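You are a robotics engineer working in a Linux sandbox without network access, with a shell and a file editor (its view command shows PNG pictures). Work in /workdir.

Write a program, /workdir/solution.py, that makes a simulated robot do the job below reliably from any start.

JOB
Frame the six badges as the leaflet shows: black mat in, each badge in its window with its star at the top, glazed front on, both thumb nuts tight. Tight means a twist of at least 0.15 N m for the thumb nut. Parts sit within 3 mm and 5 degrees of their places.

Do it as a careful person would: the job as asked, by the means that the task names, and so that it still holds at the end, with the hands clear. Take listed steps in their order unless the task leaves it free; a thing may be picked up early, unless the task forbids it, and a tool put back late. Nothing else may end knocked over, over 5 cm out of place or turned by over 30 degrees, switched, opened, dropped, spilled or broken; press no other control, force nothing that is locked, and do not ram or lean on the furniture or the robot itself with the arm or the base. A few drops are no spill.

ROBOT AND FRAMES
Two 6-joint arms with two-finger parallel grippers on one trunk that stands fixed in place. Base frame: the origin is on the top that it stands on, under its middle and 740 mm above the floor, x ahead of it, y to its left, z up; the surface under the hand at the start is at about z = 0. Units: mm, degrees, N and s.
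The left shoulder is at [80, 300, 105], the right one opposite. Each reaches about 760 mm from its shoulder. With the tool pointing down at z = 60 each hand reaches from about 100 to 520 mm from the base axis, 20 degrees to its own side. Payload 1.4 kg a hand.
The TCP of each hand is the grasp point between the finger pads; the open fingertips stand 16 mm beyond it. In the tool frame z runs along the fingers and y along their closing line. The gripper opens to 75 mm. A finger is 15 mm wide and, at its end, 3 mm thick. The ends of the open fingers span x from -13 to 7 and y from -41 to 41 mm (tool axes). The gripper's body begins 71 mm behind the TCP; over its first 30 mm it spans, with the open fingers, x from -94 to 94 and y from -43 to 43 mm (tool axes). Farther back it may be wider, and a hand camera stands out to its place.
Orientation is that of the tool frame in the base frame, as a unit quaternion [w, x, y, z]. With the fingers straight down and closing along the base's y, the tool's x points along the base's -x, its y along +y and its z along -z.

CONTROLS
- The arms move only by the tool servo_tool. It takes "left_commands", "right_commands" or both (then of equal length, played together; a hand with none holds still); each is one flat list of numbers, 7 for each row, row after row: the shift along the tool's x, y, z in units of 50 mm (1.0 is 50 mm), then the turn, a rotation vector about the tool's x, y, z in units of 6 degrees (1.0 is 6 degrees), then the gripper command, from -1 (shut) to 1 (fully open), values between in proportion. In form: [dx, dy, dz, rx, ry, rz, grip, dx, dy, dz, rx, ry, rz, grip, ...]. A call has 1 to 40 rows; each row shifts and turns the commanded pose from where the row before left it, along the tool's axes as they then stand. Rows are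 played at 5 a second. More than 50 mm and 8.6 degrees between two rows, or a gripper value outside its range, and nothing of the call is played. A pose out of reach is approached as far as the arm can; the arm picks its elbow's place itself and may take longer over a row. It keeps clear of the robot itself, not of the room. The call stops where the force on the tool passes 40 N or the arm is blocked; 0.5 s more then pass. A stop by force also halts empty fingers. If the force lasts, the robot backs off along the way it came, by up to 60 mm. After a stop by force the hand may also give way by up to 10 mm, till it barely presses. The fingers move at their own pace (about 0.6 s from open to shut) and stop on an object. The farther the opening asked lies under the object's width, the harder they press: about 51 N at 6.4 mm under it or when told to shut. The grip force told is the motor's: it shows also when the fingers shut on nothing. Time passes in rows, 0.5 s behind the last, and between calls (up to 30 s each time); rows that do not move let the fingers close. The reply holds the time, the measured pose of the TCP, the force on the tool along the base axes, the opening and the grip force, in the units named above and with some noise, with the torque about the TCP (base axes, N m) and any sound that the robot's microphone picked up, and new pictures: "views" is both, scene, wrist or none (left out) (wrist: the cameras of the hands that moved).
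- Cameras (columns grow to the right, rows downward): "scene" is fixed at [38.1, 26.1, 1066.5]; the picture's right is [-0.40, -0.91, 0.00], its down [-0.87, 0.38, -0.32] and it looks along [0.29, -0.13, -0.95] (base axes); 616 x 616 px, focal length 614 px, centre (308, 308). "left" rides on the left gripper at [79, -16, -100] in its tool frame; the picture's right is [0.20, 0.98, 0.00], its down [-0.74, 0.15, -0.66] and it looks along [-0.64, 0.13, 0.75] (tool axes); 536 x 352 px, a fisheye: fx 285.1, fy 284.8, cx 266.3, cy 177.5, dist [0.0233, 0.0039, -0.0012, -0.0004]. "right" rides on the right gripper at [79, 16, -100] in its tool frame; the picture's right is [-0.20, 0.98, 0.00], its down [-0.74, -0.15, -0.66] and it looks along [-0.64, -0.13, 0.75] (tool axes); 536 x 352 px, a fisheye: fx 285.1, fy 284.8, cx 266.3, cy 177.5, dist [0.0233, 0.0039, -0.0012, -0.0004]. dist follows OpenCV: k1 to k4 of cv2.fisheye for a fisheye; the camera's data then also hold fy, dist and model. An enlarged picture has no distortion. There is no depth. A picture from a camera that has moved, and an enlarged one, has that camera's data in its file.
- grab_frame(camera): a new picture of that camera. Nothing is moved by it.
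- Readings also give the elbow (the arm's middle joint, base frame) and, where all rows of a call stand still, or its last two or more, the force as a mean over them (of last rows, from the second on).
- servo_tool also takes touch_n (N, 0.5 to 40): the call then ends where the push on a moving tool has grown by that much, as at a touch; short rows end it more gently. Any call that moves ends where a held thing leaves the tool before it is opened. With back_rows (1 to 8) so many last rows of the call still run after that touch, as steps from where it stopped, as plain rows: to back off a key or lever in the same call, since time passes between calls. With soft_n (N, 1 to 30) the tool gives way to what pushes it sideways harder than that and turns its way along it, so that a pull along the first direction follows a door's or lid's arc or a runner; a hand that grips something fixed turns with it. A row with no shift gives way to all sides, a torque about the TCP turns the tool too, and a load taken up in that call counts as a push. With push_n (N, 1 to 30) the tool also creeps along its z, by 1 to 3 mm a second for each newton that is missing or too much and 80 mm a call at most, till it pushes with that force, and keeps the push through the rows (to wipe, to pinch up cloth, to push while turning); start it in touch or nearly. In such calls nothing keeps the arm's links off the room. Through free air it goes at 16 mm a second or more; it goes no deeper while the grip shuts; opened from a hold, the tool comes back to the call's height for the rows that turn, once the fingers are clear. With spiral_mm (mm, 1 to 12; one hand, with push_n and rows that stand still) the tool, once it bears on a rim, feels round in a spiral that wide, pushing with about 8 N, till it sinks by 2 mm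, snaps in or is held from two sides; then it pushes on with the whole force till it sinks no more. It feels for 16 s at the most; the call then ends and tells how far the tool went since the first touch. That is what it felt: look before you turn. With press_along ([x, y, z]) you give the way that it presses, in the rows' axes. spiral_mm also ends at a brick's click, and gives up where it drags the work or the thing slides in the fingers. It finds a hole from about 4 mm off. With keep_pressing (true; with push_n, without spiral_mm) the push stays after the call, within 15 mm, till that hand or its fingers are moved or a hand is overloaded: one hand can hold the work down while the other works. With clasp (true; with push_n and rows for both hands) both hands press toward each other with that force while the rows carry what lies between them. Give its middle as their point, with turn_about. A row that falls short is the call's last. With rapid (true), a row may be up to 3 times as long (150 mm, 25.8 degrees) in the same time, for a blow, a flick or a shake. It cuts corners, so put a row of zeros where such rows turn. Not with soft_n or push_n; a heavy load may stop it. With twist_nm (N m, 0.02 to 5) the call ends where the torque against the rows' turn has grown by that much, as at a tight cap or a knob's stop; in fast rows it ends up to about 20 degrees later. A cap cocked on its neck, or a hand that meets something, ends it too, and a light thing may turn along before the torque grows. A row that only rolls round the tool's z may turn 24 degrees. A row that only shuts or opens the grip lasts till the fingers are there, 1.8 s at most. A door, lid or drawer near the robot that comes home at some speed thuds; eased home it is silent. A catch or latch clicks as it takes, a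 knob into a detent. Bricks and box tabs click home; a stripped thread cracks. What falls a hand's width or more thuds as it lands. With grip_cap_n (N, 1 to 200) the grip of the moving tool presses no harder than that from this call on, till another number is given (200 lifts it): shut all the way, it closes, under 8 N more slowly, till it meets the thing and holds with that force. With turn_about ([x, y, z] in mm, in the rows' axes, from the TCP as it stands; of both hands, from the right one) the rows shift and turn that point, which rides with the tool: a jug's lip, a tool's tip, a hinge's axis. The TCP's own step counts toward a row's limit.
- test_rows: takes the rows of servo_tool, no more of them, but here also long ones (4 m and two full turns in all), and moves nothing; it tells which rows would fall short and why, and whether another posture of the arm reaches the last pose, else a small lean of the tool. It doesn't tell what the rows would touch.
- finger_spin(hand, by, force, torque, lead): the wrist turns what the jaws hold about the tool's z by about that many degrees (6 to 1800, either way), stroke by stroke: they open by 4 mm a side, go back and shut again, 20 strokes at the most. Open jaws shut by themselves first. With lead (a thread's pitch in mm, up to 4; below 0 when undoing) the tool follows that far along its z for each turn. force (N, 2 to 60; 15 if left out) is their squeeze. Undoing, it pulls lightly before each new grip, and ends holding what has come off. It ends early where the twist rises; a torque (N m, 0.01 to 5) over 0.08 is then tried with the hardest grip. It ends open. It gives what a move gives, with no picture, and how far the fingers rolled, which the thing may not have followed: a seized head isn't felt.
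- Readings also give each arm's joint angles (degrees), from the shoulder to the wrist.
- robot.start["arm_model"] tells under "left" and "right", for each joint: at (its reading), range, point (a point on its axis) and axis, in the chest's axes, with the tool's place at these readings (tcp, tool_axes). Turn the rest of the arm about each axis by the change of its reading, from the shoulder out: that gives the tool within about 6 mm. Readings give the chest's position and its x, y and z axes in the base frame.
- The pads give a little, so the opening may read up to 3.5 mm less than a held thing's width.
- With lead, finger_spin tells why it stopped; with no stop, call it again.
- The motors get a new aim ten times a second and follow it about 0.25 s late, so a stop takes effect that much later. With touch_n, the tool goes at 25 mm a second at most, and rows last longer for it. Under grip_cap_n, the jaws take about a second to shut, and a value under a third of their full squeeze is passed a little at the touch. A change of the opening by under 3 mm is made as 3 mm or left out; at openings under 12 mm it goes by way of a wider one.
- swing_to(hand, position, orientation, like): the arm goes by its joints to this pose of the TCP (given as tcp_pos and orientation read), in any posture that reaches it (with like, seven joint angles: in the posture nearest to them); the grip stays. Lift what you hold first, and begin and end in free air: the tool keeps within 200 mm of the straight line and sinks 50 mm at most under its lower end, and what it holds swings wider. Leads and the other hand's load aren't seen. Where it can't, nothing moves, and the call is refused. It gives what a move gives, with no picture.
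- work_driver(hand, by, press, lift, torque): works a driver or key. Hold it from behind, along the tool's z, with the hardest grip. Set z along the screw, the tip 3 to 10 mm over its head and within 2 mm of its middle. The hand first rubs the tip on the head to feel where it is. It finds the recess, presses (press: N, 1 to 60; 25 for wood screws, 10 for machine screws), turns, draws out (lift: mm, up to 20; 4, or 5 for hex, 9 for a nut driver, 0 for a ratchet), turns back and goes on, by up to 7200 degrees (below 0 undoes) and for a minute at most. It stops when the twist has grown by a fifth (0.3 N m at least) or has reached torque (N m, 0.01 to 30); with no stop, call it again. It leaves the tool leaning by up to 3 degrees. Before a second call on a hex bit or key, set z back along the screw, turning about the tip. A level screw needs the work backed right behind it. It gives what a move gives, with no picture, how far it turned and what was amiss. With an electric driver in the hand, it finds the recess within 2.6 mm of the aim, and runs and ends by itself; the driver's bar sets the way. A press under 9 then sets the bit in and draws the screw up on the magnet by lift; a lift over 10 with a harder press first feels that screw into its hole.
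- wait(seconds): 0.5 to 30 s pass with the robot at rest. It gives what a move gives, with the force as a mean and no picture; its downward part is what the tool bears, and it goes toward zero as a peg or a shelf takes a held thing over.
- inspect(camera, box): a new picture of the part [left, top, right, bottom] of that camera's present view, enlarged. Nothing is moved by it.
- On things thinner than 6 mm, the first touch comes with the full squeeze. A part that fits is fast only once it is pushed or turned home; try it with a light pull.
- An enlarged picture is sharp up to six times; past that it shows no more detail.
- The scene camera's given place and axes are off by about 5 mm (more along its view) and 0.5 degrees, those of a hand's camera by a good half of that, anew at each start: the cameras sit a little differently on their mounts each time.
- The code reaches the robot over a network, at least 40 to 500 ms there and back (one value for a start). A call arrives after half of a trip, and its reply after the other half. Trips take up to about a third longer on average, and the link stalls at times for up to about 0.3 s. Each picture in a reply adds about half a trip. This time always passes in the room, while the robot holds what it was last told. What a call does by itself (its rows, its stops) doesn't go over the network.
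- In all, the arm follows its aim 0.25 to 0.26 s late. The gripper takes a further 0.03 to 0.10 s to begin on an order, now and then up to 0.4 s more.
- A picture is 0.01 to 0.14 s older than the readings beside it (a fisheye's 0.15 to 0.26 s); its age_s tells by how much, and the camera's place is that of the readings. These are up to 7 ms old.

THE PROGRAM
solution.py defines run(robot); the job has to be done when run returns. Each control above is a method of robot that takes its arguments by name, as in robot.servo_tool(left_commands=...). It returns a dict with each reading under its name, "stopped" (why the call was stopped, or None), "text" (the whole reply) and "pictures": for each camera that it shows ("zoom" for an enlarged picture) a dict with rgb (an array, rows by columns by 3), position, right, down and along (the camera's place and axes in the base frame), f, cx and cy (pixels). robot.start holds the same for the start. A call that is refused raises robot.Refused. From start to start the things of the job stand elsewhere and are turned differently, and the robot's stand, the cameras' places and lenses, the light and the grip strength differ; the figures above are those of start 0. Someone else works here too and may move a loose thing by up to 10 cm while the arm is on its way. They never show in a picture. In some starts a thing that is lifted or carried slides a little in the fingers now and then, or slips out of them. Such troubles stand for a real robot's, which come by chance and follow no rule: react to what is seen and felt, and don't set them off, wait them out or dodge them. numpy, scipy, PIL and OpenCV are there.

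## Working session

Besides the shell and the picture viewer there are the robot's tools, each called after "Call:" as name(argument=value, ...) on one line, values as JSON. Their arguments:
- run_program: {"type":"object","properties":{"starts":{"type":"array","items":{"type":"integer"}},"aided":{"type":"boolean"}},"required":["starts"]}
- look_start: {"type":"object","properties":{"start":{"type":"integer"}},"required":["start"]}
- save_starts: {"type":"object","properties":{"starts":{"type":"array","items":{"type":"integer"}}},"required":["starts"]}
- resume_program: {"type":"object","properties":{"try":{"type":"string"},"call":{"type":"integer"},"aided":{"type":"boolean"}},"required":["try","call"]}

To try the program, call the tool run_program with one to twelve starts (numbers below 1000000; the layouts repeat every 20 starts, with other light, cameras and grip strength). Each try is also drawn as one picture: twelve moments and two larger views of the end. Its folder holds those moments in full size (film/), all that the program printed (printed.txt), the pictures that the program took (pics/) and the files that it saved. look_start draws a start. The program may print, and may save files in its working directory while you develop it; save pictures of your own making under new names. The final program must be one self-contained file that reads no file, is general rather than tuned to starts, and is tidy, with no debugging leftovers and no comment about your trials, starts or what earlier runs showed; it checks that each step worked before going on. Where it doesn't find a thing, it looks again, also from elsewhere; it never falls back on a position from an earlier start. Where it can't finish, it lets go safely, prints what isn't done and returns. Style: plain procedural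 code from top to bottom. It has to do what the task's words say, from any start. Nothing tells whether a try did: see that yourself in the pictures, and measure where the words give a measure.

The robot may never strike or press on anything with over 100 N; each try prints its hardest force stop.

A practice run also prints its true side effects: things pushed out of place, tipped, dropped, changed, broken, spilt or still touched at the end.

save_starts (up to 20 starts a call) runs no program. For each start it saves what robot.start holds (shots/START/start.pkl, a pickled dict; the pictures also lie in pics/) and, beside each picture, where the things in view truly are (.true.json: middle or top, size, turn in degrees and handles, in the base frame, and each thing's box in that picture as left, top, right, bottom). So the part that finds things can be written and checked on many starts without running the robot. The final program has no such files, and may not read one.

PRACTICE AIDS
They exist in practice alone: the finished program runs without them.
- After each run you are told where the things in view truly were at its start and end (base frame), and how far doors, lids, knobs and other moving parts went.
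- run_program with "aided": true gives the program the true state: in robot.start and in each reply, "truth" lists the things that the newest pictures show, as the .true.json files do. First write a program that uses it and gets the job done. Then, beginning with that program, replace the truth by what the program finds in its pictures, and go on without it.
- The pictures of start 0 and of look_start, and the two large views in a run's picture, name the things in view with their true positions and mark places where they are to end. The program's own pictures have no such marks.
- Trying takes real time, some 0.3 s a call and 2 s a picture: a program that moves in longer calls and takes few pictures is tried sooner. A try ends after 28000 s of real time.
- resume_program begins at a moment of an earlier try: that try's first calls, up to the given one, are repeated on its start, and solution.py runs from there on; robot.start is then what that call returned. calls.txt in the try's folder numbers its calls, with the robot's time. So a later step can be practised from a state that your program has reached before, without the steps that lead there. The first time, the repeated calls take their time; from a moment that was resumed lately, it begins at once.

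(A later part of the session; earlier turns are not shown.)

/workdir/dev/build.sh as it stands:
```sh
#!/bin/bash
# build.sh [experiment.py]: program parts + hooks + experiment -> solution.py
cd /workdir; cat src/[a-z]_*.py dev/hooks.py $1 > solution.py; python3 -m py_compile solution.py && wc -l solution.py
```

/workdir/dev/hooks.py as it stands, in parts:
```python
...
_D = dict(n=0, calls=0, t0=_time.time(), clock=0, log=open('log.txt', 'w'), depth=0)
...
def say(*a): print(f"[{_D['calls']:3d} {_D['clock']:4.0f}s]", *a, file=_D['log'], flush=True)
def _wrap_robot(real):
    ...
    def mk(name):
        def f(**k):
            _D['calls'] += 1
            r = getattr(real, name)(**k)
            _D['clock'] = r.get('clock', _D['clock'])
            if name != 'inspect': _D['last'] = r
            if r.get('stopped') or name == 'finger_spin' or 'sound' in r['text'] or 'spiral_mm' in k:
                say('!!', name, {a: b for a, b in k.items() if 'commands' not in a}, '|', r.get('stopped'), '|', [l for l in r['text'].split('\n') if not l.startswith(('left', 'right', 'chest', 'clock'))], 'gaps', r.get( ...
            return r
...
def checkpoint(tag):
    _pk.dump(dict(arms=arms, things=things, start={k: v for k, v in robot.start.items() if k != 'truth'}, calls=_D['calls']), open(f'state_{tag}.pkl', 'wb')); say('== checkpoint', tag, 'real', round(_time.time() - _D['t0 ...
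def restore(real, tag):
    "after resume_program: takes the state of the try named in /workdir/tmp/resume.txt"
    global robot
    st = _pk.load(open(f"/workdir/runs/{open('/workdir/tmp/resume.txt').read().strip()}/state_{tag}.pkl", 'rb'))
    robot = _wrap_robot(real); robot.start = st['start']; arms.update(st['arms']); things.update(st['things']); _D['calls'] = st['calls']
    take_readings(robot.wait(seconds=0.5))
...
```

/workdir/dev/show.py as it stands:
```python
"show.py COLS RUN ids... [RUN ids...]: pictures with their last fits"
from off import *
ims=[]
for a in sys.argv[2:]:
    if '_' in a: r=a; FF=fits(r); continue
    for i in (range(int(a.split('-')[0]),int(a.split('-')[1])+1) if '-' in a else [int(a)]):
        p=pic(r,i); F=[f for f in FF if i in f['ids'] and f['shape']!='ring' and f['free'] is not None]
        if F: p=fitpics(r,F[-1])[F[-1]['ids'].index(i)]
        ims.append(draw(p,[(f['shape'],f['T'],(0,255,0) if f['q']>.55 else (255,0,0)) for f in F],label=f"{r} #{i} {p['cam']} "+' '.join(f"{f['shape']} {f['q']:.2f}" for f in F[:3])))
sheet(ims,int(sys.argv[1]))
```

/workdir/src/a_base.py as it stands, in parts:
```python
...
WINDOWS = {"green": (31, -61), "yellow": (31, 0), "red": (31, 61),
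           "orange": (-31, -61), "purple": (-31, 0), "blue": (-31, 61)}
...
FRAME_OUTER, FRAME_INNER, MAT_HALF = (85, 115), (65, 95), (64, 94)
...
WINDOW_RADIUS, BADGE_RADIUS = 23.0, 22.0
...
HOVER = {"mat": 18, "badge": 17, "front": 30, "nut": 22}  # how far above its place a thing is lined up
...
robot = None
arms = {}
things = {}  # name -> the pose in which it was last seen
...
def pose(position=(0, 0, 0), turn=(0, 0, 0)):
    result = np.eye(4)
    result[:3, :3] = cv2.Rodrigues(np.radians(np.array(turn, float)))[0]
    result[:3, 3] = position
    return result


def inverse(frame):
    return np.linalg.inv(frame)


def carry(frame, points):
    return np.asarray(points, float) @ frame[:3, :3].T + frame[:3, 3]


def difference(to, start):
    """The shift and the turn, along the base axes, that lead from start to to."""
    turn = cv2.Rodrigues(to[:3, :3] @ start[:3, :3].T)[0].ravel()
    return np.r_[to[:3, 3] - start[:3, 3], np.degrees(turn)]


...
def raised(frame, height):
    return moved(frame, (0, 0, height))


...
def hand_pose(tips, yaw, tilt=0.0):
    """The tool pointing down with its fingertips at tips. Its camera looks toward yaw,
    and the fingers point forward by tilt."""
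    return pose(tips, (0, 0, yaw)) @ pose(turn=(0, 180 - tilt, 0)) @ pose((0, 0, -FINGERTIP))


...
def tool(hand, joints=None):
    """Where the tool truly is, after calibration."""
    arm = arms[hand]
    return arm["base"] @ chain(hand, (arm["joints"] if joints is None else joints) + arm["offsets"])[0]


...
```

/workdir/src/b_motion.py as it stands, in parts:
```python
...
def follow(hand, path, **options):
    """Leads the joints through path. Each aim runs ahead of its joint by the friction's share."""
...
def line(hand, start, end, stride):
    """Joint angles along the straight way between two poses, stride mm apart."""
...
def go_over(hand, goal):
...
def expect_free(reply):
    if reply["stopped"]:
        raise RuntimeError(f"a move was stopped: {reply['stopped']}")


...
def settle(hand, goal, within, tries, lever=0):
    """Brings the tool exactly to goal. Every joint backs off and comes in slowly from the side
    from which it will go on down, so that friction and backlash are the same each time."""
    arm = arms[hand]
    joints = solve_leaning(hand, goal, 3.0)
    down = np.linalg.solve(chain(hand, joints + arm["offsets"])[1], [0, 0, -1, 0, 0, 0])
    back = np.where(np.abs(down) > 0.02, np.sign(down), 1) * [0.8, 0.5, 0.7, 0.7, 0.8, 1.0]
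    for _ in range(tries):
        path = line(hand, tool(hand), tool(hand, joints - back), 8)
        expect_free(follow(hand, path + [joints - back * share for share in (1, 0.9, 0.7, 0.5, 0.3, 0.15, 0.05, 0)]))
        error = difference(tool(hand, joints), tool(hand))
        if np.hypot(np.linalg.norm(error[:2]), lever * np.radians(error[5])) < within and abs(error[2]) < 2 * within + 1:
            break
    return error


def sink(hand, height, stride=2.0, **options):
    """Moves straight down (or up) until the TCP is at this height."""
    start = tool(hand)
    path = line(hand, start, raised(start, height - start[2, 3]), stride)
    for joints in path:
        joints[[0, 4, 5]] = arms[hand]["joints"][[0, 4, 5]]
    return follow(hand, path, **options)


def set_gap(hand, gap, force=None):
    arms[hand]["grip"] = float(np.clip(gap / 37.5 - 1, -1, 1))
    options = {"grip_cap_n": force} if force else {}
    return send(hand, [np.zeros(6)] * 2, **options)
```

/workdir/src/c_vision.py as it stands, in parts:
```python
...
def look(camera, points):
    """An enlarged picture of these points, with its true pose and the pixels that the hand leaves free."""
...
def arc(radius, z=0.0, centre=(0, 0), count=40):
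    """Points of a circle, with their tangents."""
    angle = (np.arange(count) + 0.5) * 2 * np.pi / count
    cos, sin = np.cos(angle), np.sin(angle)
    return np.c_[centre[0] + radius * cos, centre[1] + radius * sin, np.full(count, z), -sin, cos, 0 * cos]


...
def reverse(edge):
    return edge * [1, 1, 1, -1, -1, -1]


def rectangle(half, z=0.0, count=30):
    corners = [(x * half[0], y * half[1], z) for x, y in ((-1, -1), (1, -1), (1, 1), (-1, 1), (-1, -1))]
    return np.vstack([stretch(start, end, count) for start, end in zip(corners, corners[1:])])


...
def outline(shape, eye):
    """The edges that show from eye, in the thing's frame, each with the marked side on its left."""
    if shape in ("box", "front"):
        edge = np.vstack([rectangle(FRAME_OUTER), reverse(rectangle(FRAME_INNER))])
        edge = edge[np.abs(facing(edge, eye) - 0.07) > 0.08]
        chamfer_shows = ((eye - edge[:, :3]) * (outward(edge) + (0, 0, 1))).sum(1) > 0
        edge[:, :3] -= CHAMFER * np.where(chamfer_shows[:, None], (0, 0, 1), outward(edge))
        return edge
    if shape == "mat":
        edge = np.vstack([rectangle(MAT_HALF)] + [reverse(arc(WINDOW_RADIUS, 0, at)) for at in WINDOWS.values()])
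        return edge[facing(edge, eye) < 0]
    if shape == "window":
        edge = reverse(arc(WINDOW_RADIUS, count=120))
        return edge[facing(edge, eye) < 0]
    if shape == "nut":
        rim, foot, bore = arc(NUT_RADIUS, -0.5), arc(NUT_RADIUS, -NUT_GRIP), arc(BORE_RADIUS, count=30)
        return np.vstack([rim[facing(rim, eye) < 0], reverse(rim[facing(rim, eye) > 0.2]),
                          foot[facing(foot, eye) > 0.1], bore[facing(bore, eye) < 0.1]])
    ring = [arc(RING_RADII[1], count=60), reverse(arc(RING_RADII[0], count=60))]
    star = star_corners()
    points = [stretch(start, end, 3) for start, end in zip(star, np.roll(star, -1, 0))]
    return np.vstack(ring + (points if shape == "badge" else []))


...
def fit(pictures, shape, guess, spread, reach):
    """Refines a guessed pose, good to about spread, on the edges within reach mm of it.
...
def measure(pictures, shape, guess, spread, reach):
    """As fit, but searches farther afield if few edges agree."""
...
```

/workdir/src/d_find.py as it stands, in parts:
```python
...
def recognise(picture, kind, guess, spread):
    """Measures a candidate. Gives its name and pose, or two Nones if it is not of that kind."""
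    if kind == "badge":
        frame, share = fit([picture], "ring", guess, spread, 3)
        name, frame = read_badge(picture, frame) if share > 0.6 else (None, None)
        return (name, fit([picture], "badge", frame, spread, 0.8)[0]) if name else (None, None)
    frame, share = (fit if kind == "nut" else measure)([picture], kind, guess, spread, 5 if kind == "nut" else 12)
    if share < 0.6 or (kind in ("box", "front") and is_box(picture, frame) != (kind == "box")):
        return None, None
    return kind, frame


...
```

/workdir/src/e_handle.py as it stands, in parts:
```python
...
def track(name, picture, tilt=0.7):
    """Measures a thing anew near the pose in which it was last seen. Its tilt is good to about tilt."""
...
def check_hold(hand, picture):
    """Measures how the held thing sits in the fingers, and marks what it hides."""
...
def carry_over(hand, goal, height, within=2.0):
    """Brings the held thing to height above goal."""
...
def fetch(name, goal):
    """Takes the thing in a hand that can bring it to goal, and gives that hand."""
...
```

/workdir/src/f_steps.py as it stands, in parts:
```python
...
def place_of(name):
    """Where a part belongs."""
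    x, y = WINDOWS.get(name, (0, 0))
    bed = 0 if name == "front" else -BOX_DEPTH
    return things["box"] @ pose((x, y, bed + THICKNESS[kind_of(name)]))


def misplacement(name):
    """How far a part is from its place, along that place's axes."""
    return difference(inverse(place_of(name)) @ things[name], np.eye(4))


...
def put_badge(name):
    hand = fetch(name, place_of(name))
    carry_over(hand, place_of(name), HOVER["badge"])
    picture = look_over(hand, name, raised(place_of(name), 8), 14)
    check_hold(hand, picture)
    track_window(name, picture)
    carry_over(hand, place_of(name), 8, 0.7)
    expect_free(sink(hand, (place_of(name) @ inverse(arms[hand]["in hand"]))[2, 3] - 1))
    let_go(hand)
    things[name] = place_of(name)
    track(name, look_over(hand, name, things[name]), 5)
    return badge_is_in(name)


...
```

```bash
cd /workdir && python3 - <<'E'
def sub(f,a,b):
    s=open(f).read(); assert a in s,(f,a); open(f,'w').write(s.replace(a,b))
s=open('src/b_motion.py').read()
a=s.index('    for _ in range(tries):'); b=s.index('def sink')
s=s[:a]+'''    for attempt in range(tries):
        end = joints if attempt < 2 else (joints + arm["joints"]) / 2
        path = line(hand, tool(hand), tool(hand, end - back), 8)
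        expect_free(follow(hand, path + [end - back * share for share in (1, 0.9, 0.7, 0.5, 0.3, 0.15, 0.05, 0)]))
        error = difference(tool(hand, joints), tool(hand))
        if attempt > 0 and error[2] < -3.5:
            raise RuntimeError(f"something is in the way of the {hand} hand")
        if np.hypot(np.linalg.norm(error[:2]), lever * np.radians(error[5])) < within and abs(error[2]) < within + 1.2:
            break
    return error


'''+s[b:]
open('src/b_motion.py','w').write(s)
sub('src/c_vision.py','''        edge = np.vstack([rectangle(MAT_HALF)] + [reverse(arc(WINDOW_RADIUS, 0, at)) for at in WINDOWS.values()])''',
'''        windows = [reverse(arc(WINDOW_RADIUS, -0.6, middle)) for middle in WINDOWS.values()]
        edge = np.vstack([rectangle(MAT_HALF, -0.6), *windows])''')
sub('src/c_vision.py','reverse(arc(WINDOW_RADIUS, count=120))','reverse(arc(WINDOW_RADIUS, -0.6, count=120))')
sub('src/d_find.py','''    if share < 0.6 or''','''    if kind == "mat" and 0.4 < share < 0.85:
        shifted = [fit([picture], kind, frame @ pose((0, y, 0)), spread, 5) for y in (-61, 61)]
        frame, share = max([(frame, share), *shifted], key=lambda result: result[1])
    if share < 0.6 or''')
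sub('src/f_steps.py','["in hand"]))[2, 3] - 1))','["in hand"]))[2, 3] + 0.5))')
E
echo 012_start0 > tmp/resume.txt; grep checkpoint runs/012_start*/log.txt | grep blue
cat > dev/x3.py <<'E'
def both(hand, tag):
    box = things['box']
    p = look(hand, carry(raised(box, 40), rectangle((130, 160))[:, :3]))
    r = robot.grab_frame(camera=hand); _Image.fromarray(r['pictures'][hand]['rgb']).save(f'fish_{tag}.png')
    check_hold(hand, p); track('box', p); misplacement('front')
    q = look('right', carry(raised(box, 20), rectangle((105, 135))[:, :3]))
    F, s = measure([q], 'front', things['front'], (8, 8, 5, 2, 2, 2), 8)
    e = difference(inverse(_D['box0']) @ F, pose((0, 0, 15))); say('OBSERVER', e, s)
    return e
def run(real):
    restore(real, 'blue')
    hand = fetch("front", place_of("front"))
    box = things['box']
    set_gap('right', 75)
    go_over('right', hand_pose(box[:3, 3] + (0, -215, 150), 80, 8))
    arms['right']['parked'] = True
    q = look('right', carry(raised(box, 20), rectangle((105, 135))[:, :3]))
    _D['box0'], s = measure([q], 'box', box, (8, 8, 5, 2, 2, 2), 8)
    carry_over(hand, place_of("front"), HOVER["front"] + 8); both(hand, 'a')
    checkpoint('hover')
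    for k in range(3):
        carry_over(hand, place_of("front"), 28, 0.6); both(hand, f'b{k}')
        z = (place_of("front") @ inverse(arms[hand]["in hand"]))[2, 3]
        sink(hand, z + 16, 1.5); e = both(hand, f'c{k}')
        sink(hand, z + 30, 2)
E
dev/build.sh dev/x3.py
```

```text
runs/012_start0/log.txt:[231  568s] == checkpoint blue real 946
runs/012_start1/log.txt:[212  519s] == checkpoint blue real 839
runs/012_start12/log.txt:[252  567s] == checkpoint blue real 972
runs/012_start3/log.txt:[240  520s] == checkpoint blue real 861
1190 solution.py
```

Call:
resume_program(try="runs/012_start0", call=231)

```text
start 0: the program crashed; ended at 613 s after 18 calls; force stops 0; side effects: frame lid is still touched; picture: runs/014_start0/film.png
truly, at the start (base frame, mm): window mat middle [459.0, -252.0, 21.0], turned -90.0 degrees; glazed front middle [439.0, 268.0, 27.0], turned -90.0 degrees; red souvenir badge middle [275.0, -252.0, 20.0], turned -55.0 degrees; yellow souvenir badge middle [345.0, -322.0, 20.0], turned -140.0 degrees; green souvenir badge middle [275.0, -182.0, 20.0], turned -70.0 degrees; blue souvenir badge middle [345.0, -182.0, 20.0], turned -115.0 degrees; purple souvenir badge middle [275.0, -322.0, 20.0], turned -30.0 degrees; orange souvenir badge middle [345.0, -252.0, 20.0], turned -130.0 degrees; thumb nut middle [292.0, 225.0, 16.0], turned -90.0 degrees; thumb nut middle [292.0, 305.0, 16.0], turned -90.0 degrees; badge frame work board middle [387.0, 10.0, 10.0], turned -90.0 degrees; shadow box middle [342.0, 10.0, 30.0], turned -90.0 degrees; badge frame leaflet middle [647.0, 21.0, 133.0], turned -89.0 degrees
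truly, at the end (base frame, mm): window mat middle [341.0, 9.0, 17.0], turned -90.0 degrees; glazed front middle [338.0, 22.0, 76.0], turned -90.0 degrees; red souvenir badge middle [372.0, 70.0, 19.0], turned -90.0 degrees; yellow souvenir badge middle [373.0, 9.0, 19.0], turned -89.0 degrees; green souvenir badge middle [373.0, -52.0, 19.0], turned -90.0 degrees; blue souvenir badge middle [310.0, 70.0, 19.0], turned -90.0 degrees; purple souvenir badge middle [311.0, 9.0, 19.0], turned -90.0 degrees; orange souvenir badge middle [311.0, -52.0, 19.0], turned -89.0 degrees; thumb nut middle [292.0, 225.0, 16.0], turned -90.0 degrees; thumb nut middle [292.0, 305.0, 16.0], turned -90.0 degrees; shadow box middle [341.0, 9.0, 30.0], turned -90.0 degrees; badge frame work board middle [387.0, 10.0, 10.0], turned -90.0 degrees; badge frame leaflet middle [647.0, 21.0, 133.0], turned -89.0 degrees
Traceback (most recent call last):
  File "solution.py", line 1184, in run
    carry_over(hand, place_of("front"), HOVER["front"] + 8); both(hand, 'a')
    ~~~~~~~~~~^^^^^^^^^^^^^^^^^^^^^^^^^^^^^^^^^^^^^^^^^^^^^
  File "solution.py", line 949, in carry_over
    return settle(hand, target, within, 3 if within > 1 else 6, SIZES[kind_of(arm["held"])])
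  File "solution.py", line 1135, in g
    try: r = f(*a, **k)
             ~^^^^^^^^^
  File "solution.py", line 297, in settle
    raise RuntimeError(f"something is in the way of the {hand} hand")
RuntimeError: something is in the way of the left hand
```

```bash
cd /workdir && cut -c1-190 runs/014_start0/log.txt; cat runs/014_start0/calls.txt | tail -5; ls runs/014_start0/film; cd dev; python3 show.py 2 014_0 4
```

```text
[232  570s] > search front
[234  575s]   fit [1] front [444.14 272.89  39.19   0.12  -0.34   0.44] d [ 1.17  1.65  5.19  0.12 -0.34 -1.56] q 1.00
[234  575s]   fit [1] front [347.25  62.71  33.31  -0.06   0.01   0.65] d [ 3.28  4.48 -0.69 -0.06  0.01 -1.35] q 0.59
[234  575s]   fit [1] front [347.25  62.77  33.31  -0.15   0.01   0.62] d [ 3.28  4.53 -0.69 -0.15  0.01 -1.38] q 0.59
[234  575s]   spot 1 front True [444.14 272.89  39.19   0.12  -0.34   0.44]
[234  575s]   choose_grasp front [346.98  14.22  41.23   0.07   0.02   0.61] False -> left [ -75.    0.    7.    0. -180.   90.]
[234  575s] > pick_up left front [ -75.    0.    7.    0. -180.   90.]
[235  579s]   gap left 40 -> 40.0 0.0
[237  585s]   fit [2] front [442.8  272.64  32.64   0.41   0.49   0.2 ] d [  6.66 -19.25  -6.54   0.4    0.49  -1.8 ] q 0.99
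[237  585s]   spot 2 front True [442.8  272.64  32.64   0.41   0.49   0.2 ]
[239  592s]   settle left [ 367.86  272.33   54.28    0.62 -179.51   90.2 ] 1.0 2 -> [ 0.08  0.01 -0.52  0.08 -0.04  0.03]
[240  592s]   fit [3] front [443.67 271.45  31.72   0.52   0.39   0.28] d [ 0.87 -1.19 -0.93  0.11 -0.1   0.08] q 1.00
[241  596s]   sink left 54.8->39.2 err [-0.62  0.03 -0.45  0.08  0.08  0.  ] F [0.6 0.2 2.7]
[242  597s]   gap left 0 -> 19.4 51.4
[243  599s]   sink left 38.5->53.2 err [-4.87  1.14 -1.44  0.22  1.22  0.16] F [ 0.6  1.1 -4.3]
[244  601s]   gap right 75 -> 74.9 0.1
[246  606s]   fit [4] box [345.49  13.45  24.18  -0.31   0.32   0.9 ] d [-1.48 -0.78 -2.05 -0.37  0.3   0.29] q 0.99
[249  612s] XX settle something is in the way of the left hand
245 605.7 s servo_tool
246 606.0 s inspect
247 610.2 s servo_tool
248 611.4 s servo_tool
249 612.5 s servo_tool
00_0s.png
01_30s.png
02_54s.png
03_92s.png
04_124s.png
05_157s.png
06_200s.png
07_252s.png
08_319s.png
09_418s.png
10_516s.png
11_613s.png
```

View /workdir/runs/014_start0/film.png

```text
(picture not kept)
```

```bash
cd /workdir && python3 - <<'E'
def sub(f,a,b):
    s=open(f).read(); assert a in s,(f,a); open(f,'w').write(s.replace(a,b))
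sub('dev/hooks.py',"""if r.get('stopped') or name == 'finger_spin' or 'sound' in r['text'] or 'spiral_mm' in k:""","""if name not in ('inspect', 'grab_frame') and [l for l in r['text'].split('\\n') if l.strip() and not l.startswith(('left', 'right', 'chest', 'clock'))]:""")
sub('dev/x3.py',"(0, -215, 150), 80, 8","(0, -275, 150), 85, 14")
E
dev/build.sh dev/x3.py
```

```text
1190 solution.py
```

Call:
resume_program(try="runs/012_start0", call=231)

```text
start 0: the program ran to its end; ended at 676 s after 55 calls; force stops 0; side effects: frame lid is still touched; picture: runs/015_start0/film.png
truly, at the start (base frame, mm): window mat middle [459.0, -252.0, 21.0], turned -90.0 degrees; glazed front middle [439.0, 268.0, 27.0], turned -90.0 degrees; red souvenir badge middle [275.0, -252.0, 20.0], turned -55.0 degrees; yellow souvenir badge middle [345.0, -322.0, 20.0], turned -140.0 degrees; green souvenir badge middle [275.0, -182.0, 20.0], turned -70.0 degrees; blue souvenir badge middle [345.0, -182.0, 20.0], turned -115.0 degrees; purple souvenir badge middle [275.0, -322.0, 20.0], turned -30.0 degrees; orange souvenir badge middle [345.0, -252.0, 20.0], turned -130.0 degrees; thumb nut middle [292.0, 225.0, 16.0], turned -90.0 degrees; thumb nut middle [292.0, 305.0, 16.0], turned -90.0 degrees; badge frame work board middle [387.0, 10.0, 10.0], turned -90.0 degrees; shadow box middle [342.0, 10.0, 30.0], turned -90.0 degrees; badge frame leaflet middle [647.0, 21.0, 133.0], turned -89.0 degrees
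truly, at the end (base frame, mm): window mat middle [341.0, 9.0, 17.0], turned -90.0 degrees; glazed front middle [344.0, 11.0, 63.0], turned -91.0 degrees; red souvenir badge middle [372.0, 70.0, 19.0], turned -90.0 degrees; yellow souvenir badge middle [373.0, 9.0, 19.0], turned -89.0 degrees; green souvenir badge middle [373.0, -51.0, 19.0], turned -90.0 degrees; blue souvenir badge middle [310.0, 70.0, 19.0], turned -90.0 degrees; purple souvenir badge middle [311.0, 10.0, 19.0], turned -90.0 degrees; orange souvenir badge middle [311.0, -52.0, 19.0], turned -89.0 degrees; thumb nut middle [292.0, 225.0, 16.0], turned -90.0 degrees; thumb nut middle [292.0, 305.0, 16.0], turned -90.0 degrees; shadow box middle [341.0, 9.0, 30.0], turned -90.0 degrees; badge frame work board middle [387.0, 10.0, 10.0], turned -90.0 degrees; badge frame leaflet middle [647.0, 21.0, 133.0], turned -89.0 degrees
```

```bash
cd /workdir && cut -c1-190 runs/015_start0/log.txt | tail -n +12 | head -70; cd dev; python3 show.py 3 015_0 4-9
```

```text
[240  592s]   fit [3] front [443.82 271.57  31.88   0.58   0.27   0.28] d [ 1.08 -1.18 -0.88  0.19 -0.24  0.15] q 1.00
[241  596s]   settle left [ 368.85  271.14   53.23    0.86 -179.73   90.27] 1.0 2 -> [-0.28  0.08  0.82  0.02 -0.02  0.09]
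[242  596s]   fit [4] front [443.62 271.48  31.83   0.63   0.4    0.26] d [-0.2  -0.09 -0.05  0.05  0.13 -0.02] q 1.00
[243  599s]   sink left 52.4->39.4 err [-1.16 -0.3  -0.16  0.07  0.09  0.08] F [0.9 0.4 1.7]
[244  601s]   gap left 0 -> 19.4 51.3
[245  603s]   sink left 38.7->53.4 err [-4.16 -0.2  -0.4   0.21  0.89  0.16] F [-0.9  0.8 -5. ]
[246  604s]   gap right 75 -> 74.9 0.0
[248  610s]   fit [5] box [344.93  13.89  23.19  -0.4    0.34   0.89] d [-2.04 -0.35 -3.04 -0.46  0.32  0.28] q 0.99
[251  621s]   settle left [271.97  13.3   85.61  -1.95 179.9   90.62] 2.0 3 115 -> [ 0.65  0.23  0.72 -0.33  0.16 -0.2 ]
[253  621s]   fit [6] front [346.4   14.65  78.48   0.37  -0.06   0.79] d [ 0.07  0.35 -0.24 -0.02  0.07 -0.03] q 0.98
[253  621s]   fit [6] box [348.8   11.87  28.2   -0.18   0.     0.17] d [ 1.83 -2.37  1.97 -0.24 -0.02 -0.44] q 0.97
[253  621s]   misplacement front -> [-2.39  2.63 35.29  0.55 -0.07  0.62]
[254  621s]   fit [7] front [341.72  18.09  74.96  -0.13   0.32   1.03] d [-4.69  3.45 -3.52 -0.5   0.38  0.25] q 0.99
[254  621s] OBSERVER [-3.46  3.9  36.78  0.27 -0.03  0.14] 0.9934640522875817
[254  621s] == checkpoint hover real 72
[256  629s]   settle left [273.71  11.21  77.71  -0.66 179.82  90.21] 0.6 6 115 -> [-0.12 -0.36  0.58  0.24 -0.06 -0.11]
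[258  629s]   fit [8] front [348.96  12.33  70.52  -0.44   0.08   0.29] d [ 0.04 -0.07 -0.03 -0.02  0.02  0.01] q 0.94
[258  629s]   fit [8] box [349.75  11.95  28.35  -0.24   0.21   0.12] d [ 0.95  0.09  0.14 -0.06  0.21 -0.05] q 1.00
[258  629s]   misplacement front -> [-0.94  0.2  27.17 -0.2  -0.13  0.17]
[259  629s]   fit [9] front [344.07  16.29  65.53  -0.97   0.51   0.57] d [-4.88  3.96 -4.98 -0.53  0.43  0.28] q 1.00
[259  629s] OBSERVER [-1.07  2.13 27.35 -0.57  0.17 -0.32] 1.0
[260  634s]   sink left 77.1->66.1 err [ 0.19  0.69  4.6   0.57 -0.71  0.03] F [0.  0.7 4.2]
[262  634s]   fit [10] front [349.09  13.32  65.2    0.11  -0.64   0.27] d [-0.14  0.2   0.15 -0.02 -0.01 -0.04] q 0.98
[262  634s]   fit [10] box [349.19  11.76  27.89  -0.43   0.57  -0.2 ] d [-0.56 -0.19 -0.45 -0.2   0.35 -0.31] q 0.94
[262  634s]   misplacement front -> [-0.48  1.27 22.31  0.54 -1.2   0.47]
[263  634s]   fit [11] front [344.07  17.51  61.45  -0.38  -0.56   0.87] d [-5.02  4.19 -3.75 -0.49  0.07  0.6 ] q 1.00
[263  634s] OBSERVER [-1.03  3.37 23.27  0.01 -0.91 -0.02] 1.0
[264  639s]   sink left 70.7->80.1 err [ 0.1   0.68 -2.99  0.16 -0.16  0.17] F [ 0.3  0.6 -3.9]
[267  647s]   settle left [ 274.41   11.49   78.01   -0.37 -179.63   89.88] 0.6 6 115 -> [-0.45 -0.09  0.23 -0.22 -0.22 -0.02]
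[269  647s]   fit [12] front [349.78  12.02  70.41  -0.3    0.74  -0.2 ] d [ 0.01 -0.    0.03 -0.09 -0.05 -0.03] q 0.98
[269  647s]   fit [12] box [349.28  12.18  28.22  -0.33   0.46   0.01] d [ 0.08  0.42  0.33  0.1  -0.1   0.21] q 1.00
[269  647s]   misplacement front -> [ 0.16 -0.41 27.19  0.03  0.28 -0.21]
[270  647s]   fit [13] front [345.05  16.19  66.39  -0.72   1.13   0.14] d [-4.73  4.17 -4.02 -0.42  0.39  0.34] q 0.99
[270  647s] OBSERVER [-0.11  2.   28.21 -0.32  0.79 -0.75] 0.9936305732484076
[271  652s]   sink left 77.8->66.2 err [ 0.33 -1.56  0.73 -0.17 -0.48  0.25] F [ 1.  -0.1  0.6]
[273  652s]   fit [14] front [350.23  10.72  60.21  -0.47   0.26   0.08] d [ 0.06 -0.05  0.   -0.   -0.    0.02] q 0.99
[273  652s]   fit [14] box [351.48  10.97  27.05  -0.39   0.84  -0.31] d [ 2.2  -1.21 -1.17 -0.06  0.38 -0.32] q 0.98
[273  652s]   misplacement front -> [-1.74 -0.48 18.13 -0.08 -0.58  0.39]
[274  652s]   fit [15] front [345.41  15.04  55.45  -1.02   0.65   0.36] d [-4.82  4.31 -4.76 -0.55  0.4   0.28] q 0.99
[274  652s] OBSERVER [ 0.3   0.92 17.27 -0.62  0.32 -0.53] 0.9937106918238994
[275  658s]   sink left 67.0->80.2 err [-1.61  2.75 -0.01  0.48  0.49 -0.09] F [-0.5  0.  -4.9]
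[278  666s]   settle left [ 276.73   10.88   77.55   -0.72 -179.3    89.77] 0.6 6 115 -> [-0.49 -0.13 -0.21 -0.02 -0.12  0.03]
[280  666s]   fit [16] front [352.06  11.42  70.12  -0.42   1.    -0.44] d [-0.12  0.26  0.02 -0.06  0.03 -0.09] q 0.98
[280  666s]   fit [16] box [350.31  12.02  28.39  -0.32   0.43   0.3 ] d [-1.17  1.05  1.34  0.08 -0.41  0.62] q 1.00
[280  666s]   misplacement front -> [ 1.43 -0.84 26.74 -0.11  0.57 -0.74]
[281  666s]   fit [17] front [346.75  14.59  65.26  -0.76   1.39  -0.21] d [-5.31  3.17 -4.86 -0.33  0.39  0.24] q 0.99
[281  666s] OBSERVER [ 1.57  0.39 27.08 -0.35  1.05 -1.09] 0.9936708860759493
[282  671s]   sink left 77.8->66.3 err [ 0.56  0.13  3.95  0.73 -1.35 -0.12] F [ 0.5 -1.9  4.7]
[284  671s]   fit [18] front [352.9   11.1   64.42   0.51  -0.5   -0.46] d [ 0.12 -0.38  0.06  0.2  -0.15  0.1 ] q 0.98
[284  671s]   fit [18] box [349.99  11.63  27.66  -0.01   0.38   0.45] d [-0.32 -0.4  -0.73  0.3  -0.04  0.15] q 0.93
[284  671s]   misplacement front -> [ 2.66 -0.55 21.78  0.52 -0.88 -0.91]
[285  671s]   fit [19] front [347.64  13.27  61.43  -0.1   -0.22  -0.3 ] d [-5.26  2.17 -2.99 -0.6   0.28  0.16] q 0.96
[285  671s] OBSERVER [ 2.47 -0.92 23.24  0.3  -0.57 -1.19] 0.9627329192546584
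[286  676s]   sink left 70.2->80.3 err [-0.3   1.4  -2.49  0.16  0.16 -0.  ] F [ 0.   0.8 -4.3]
```

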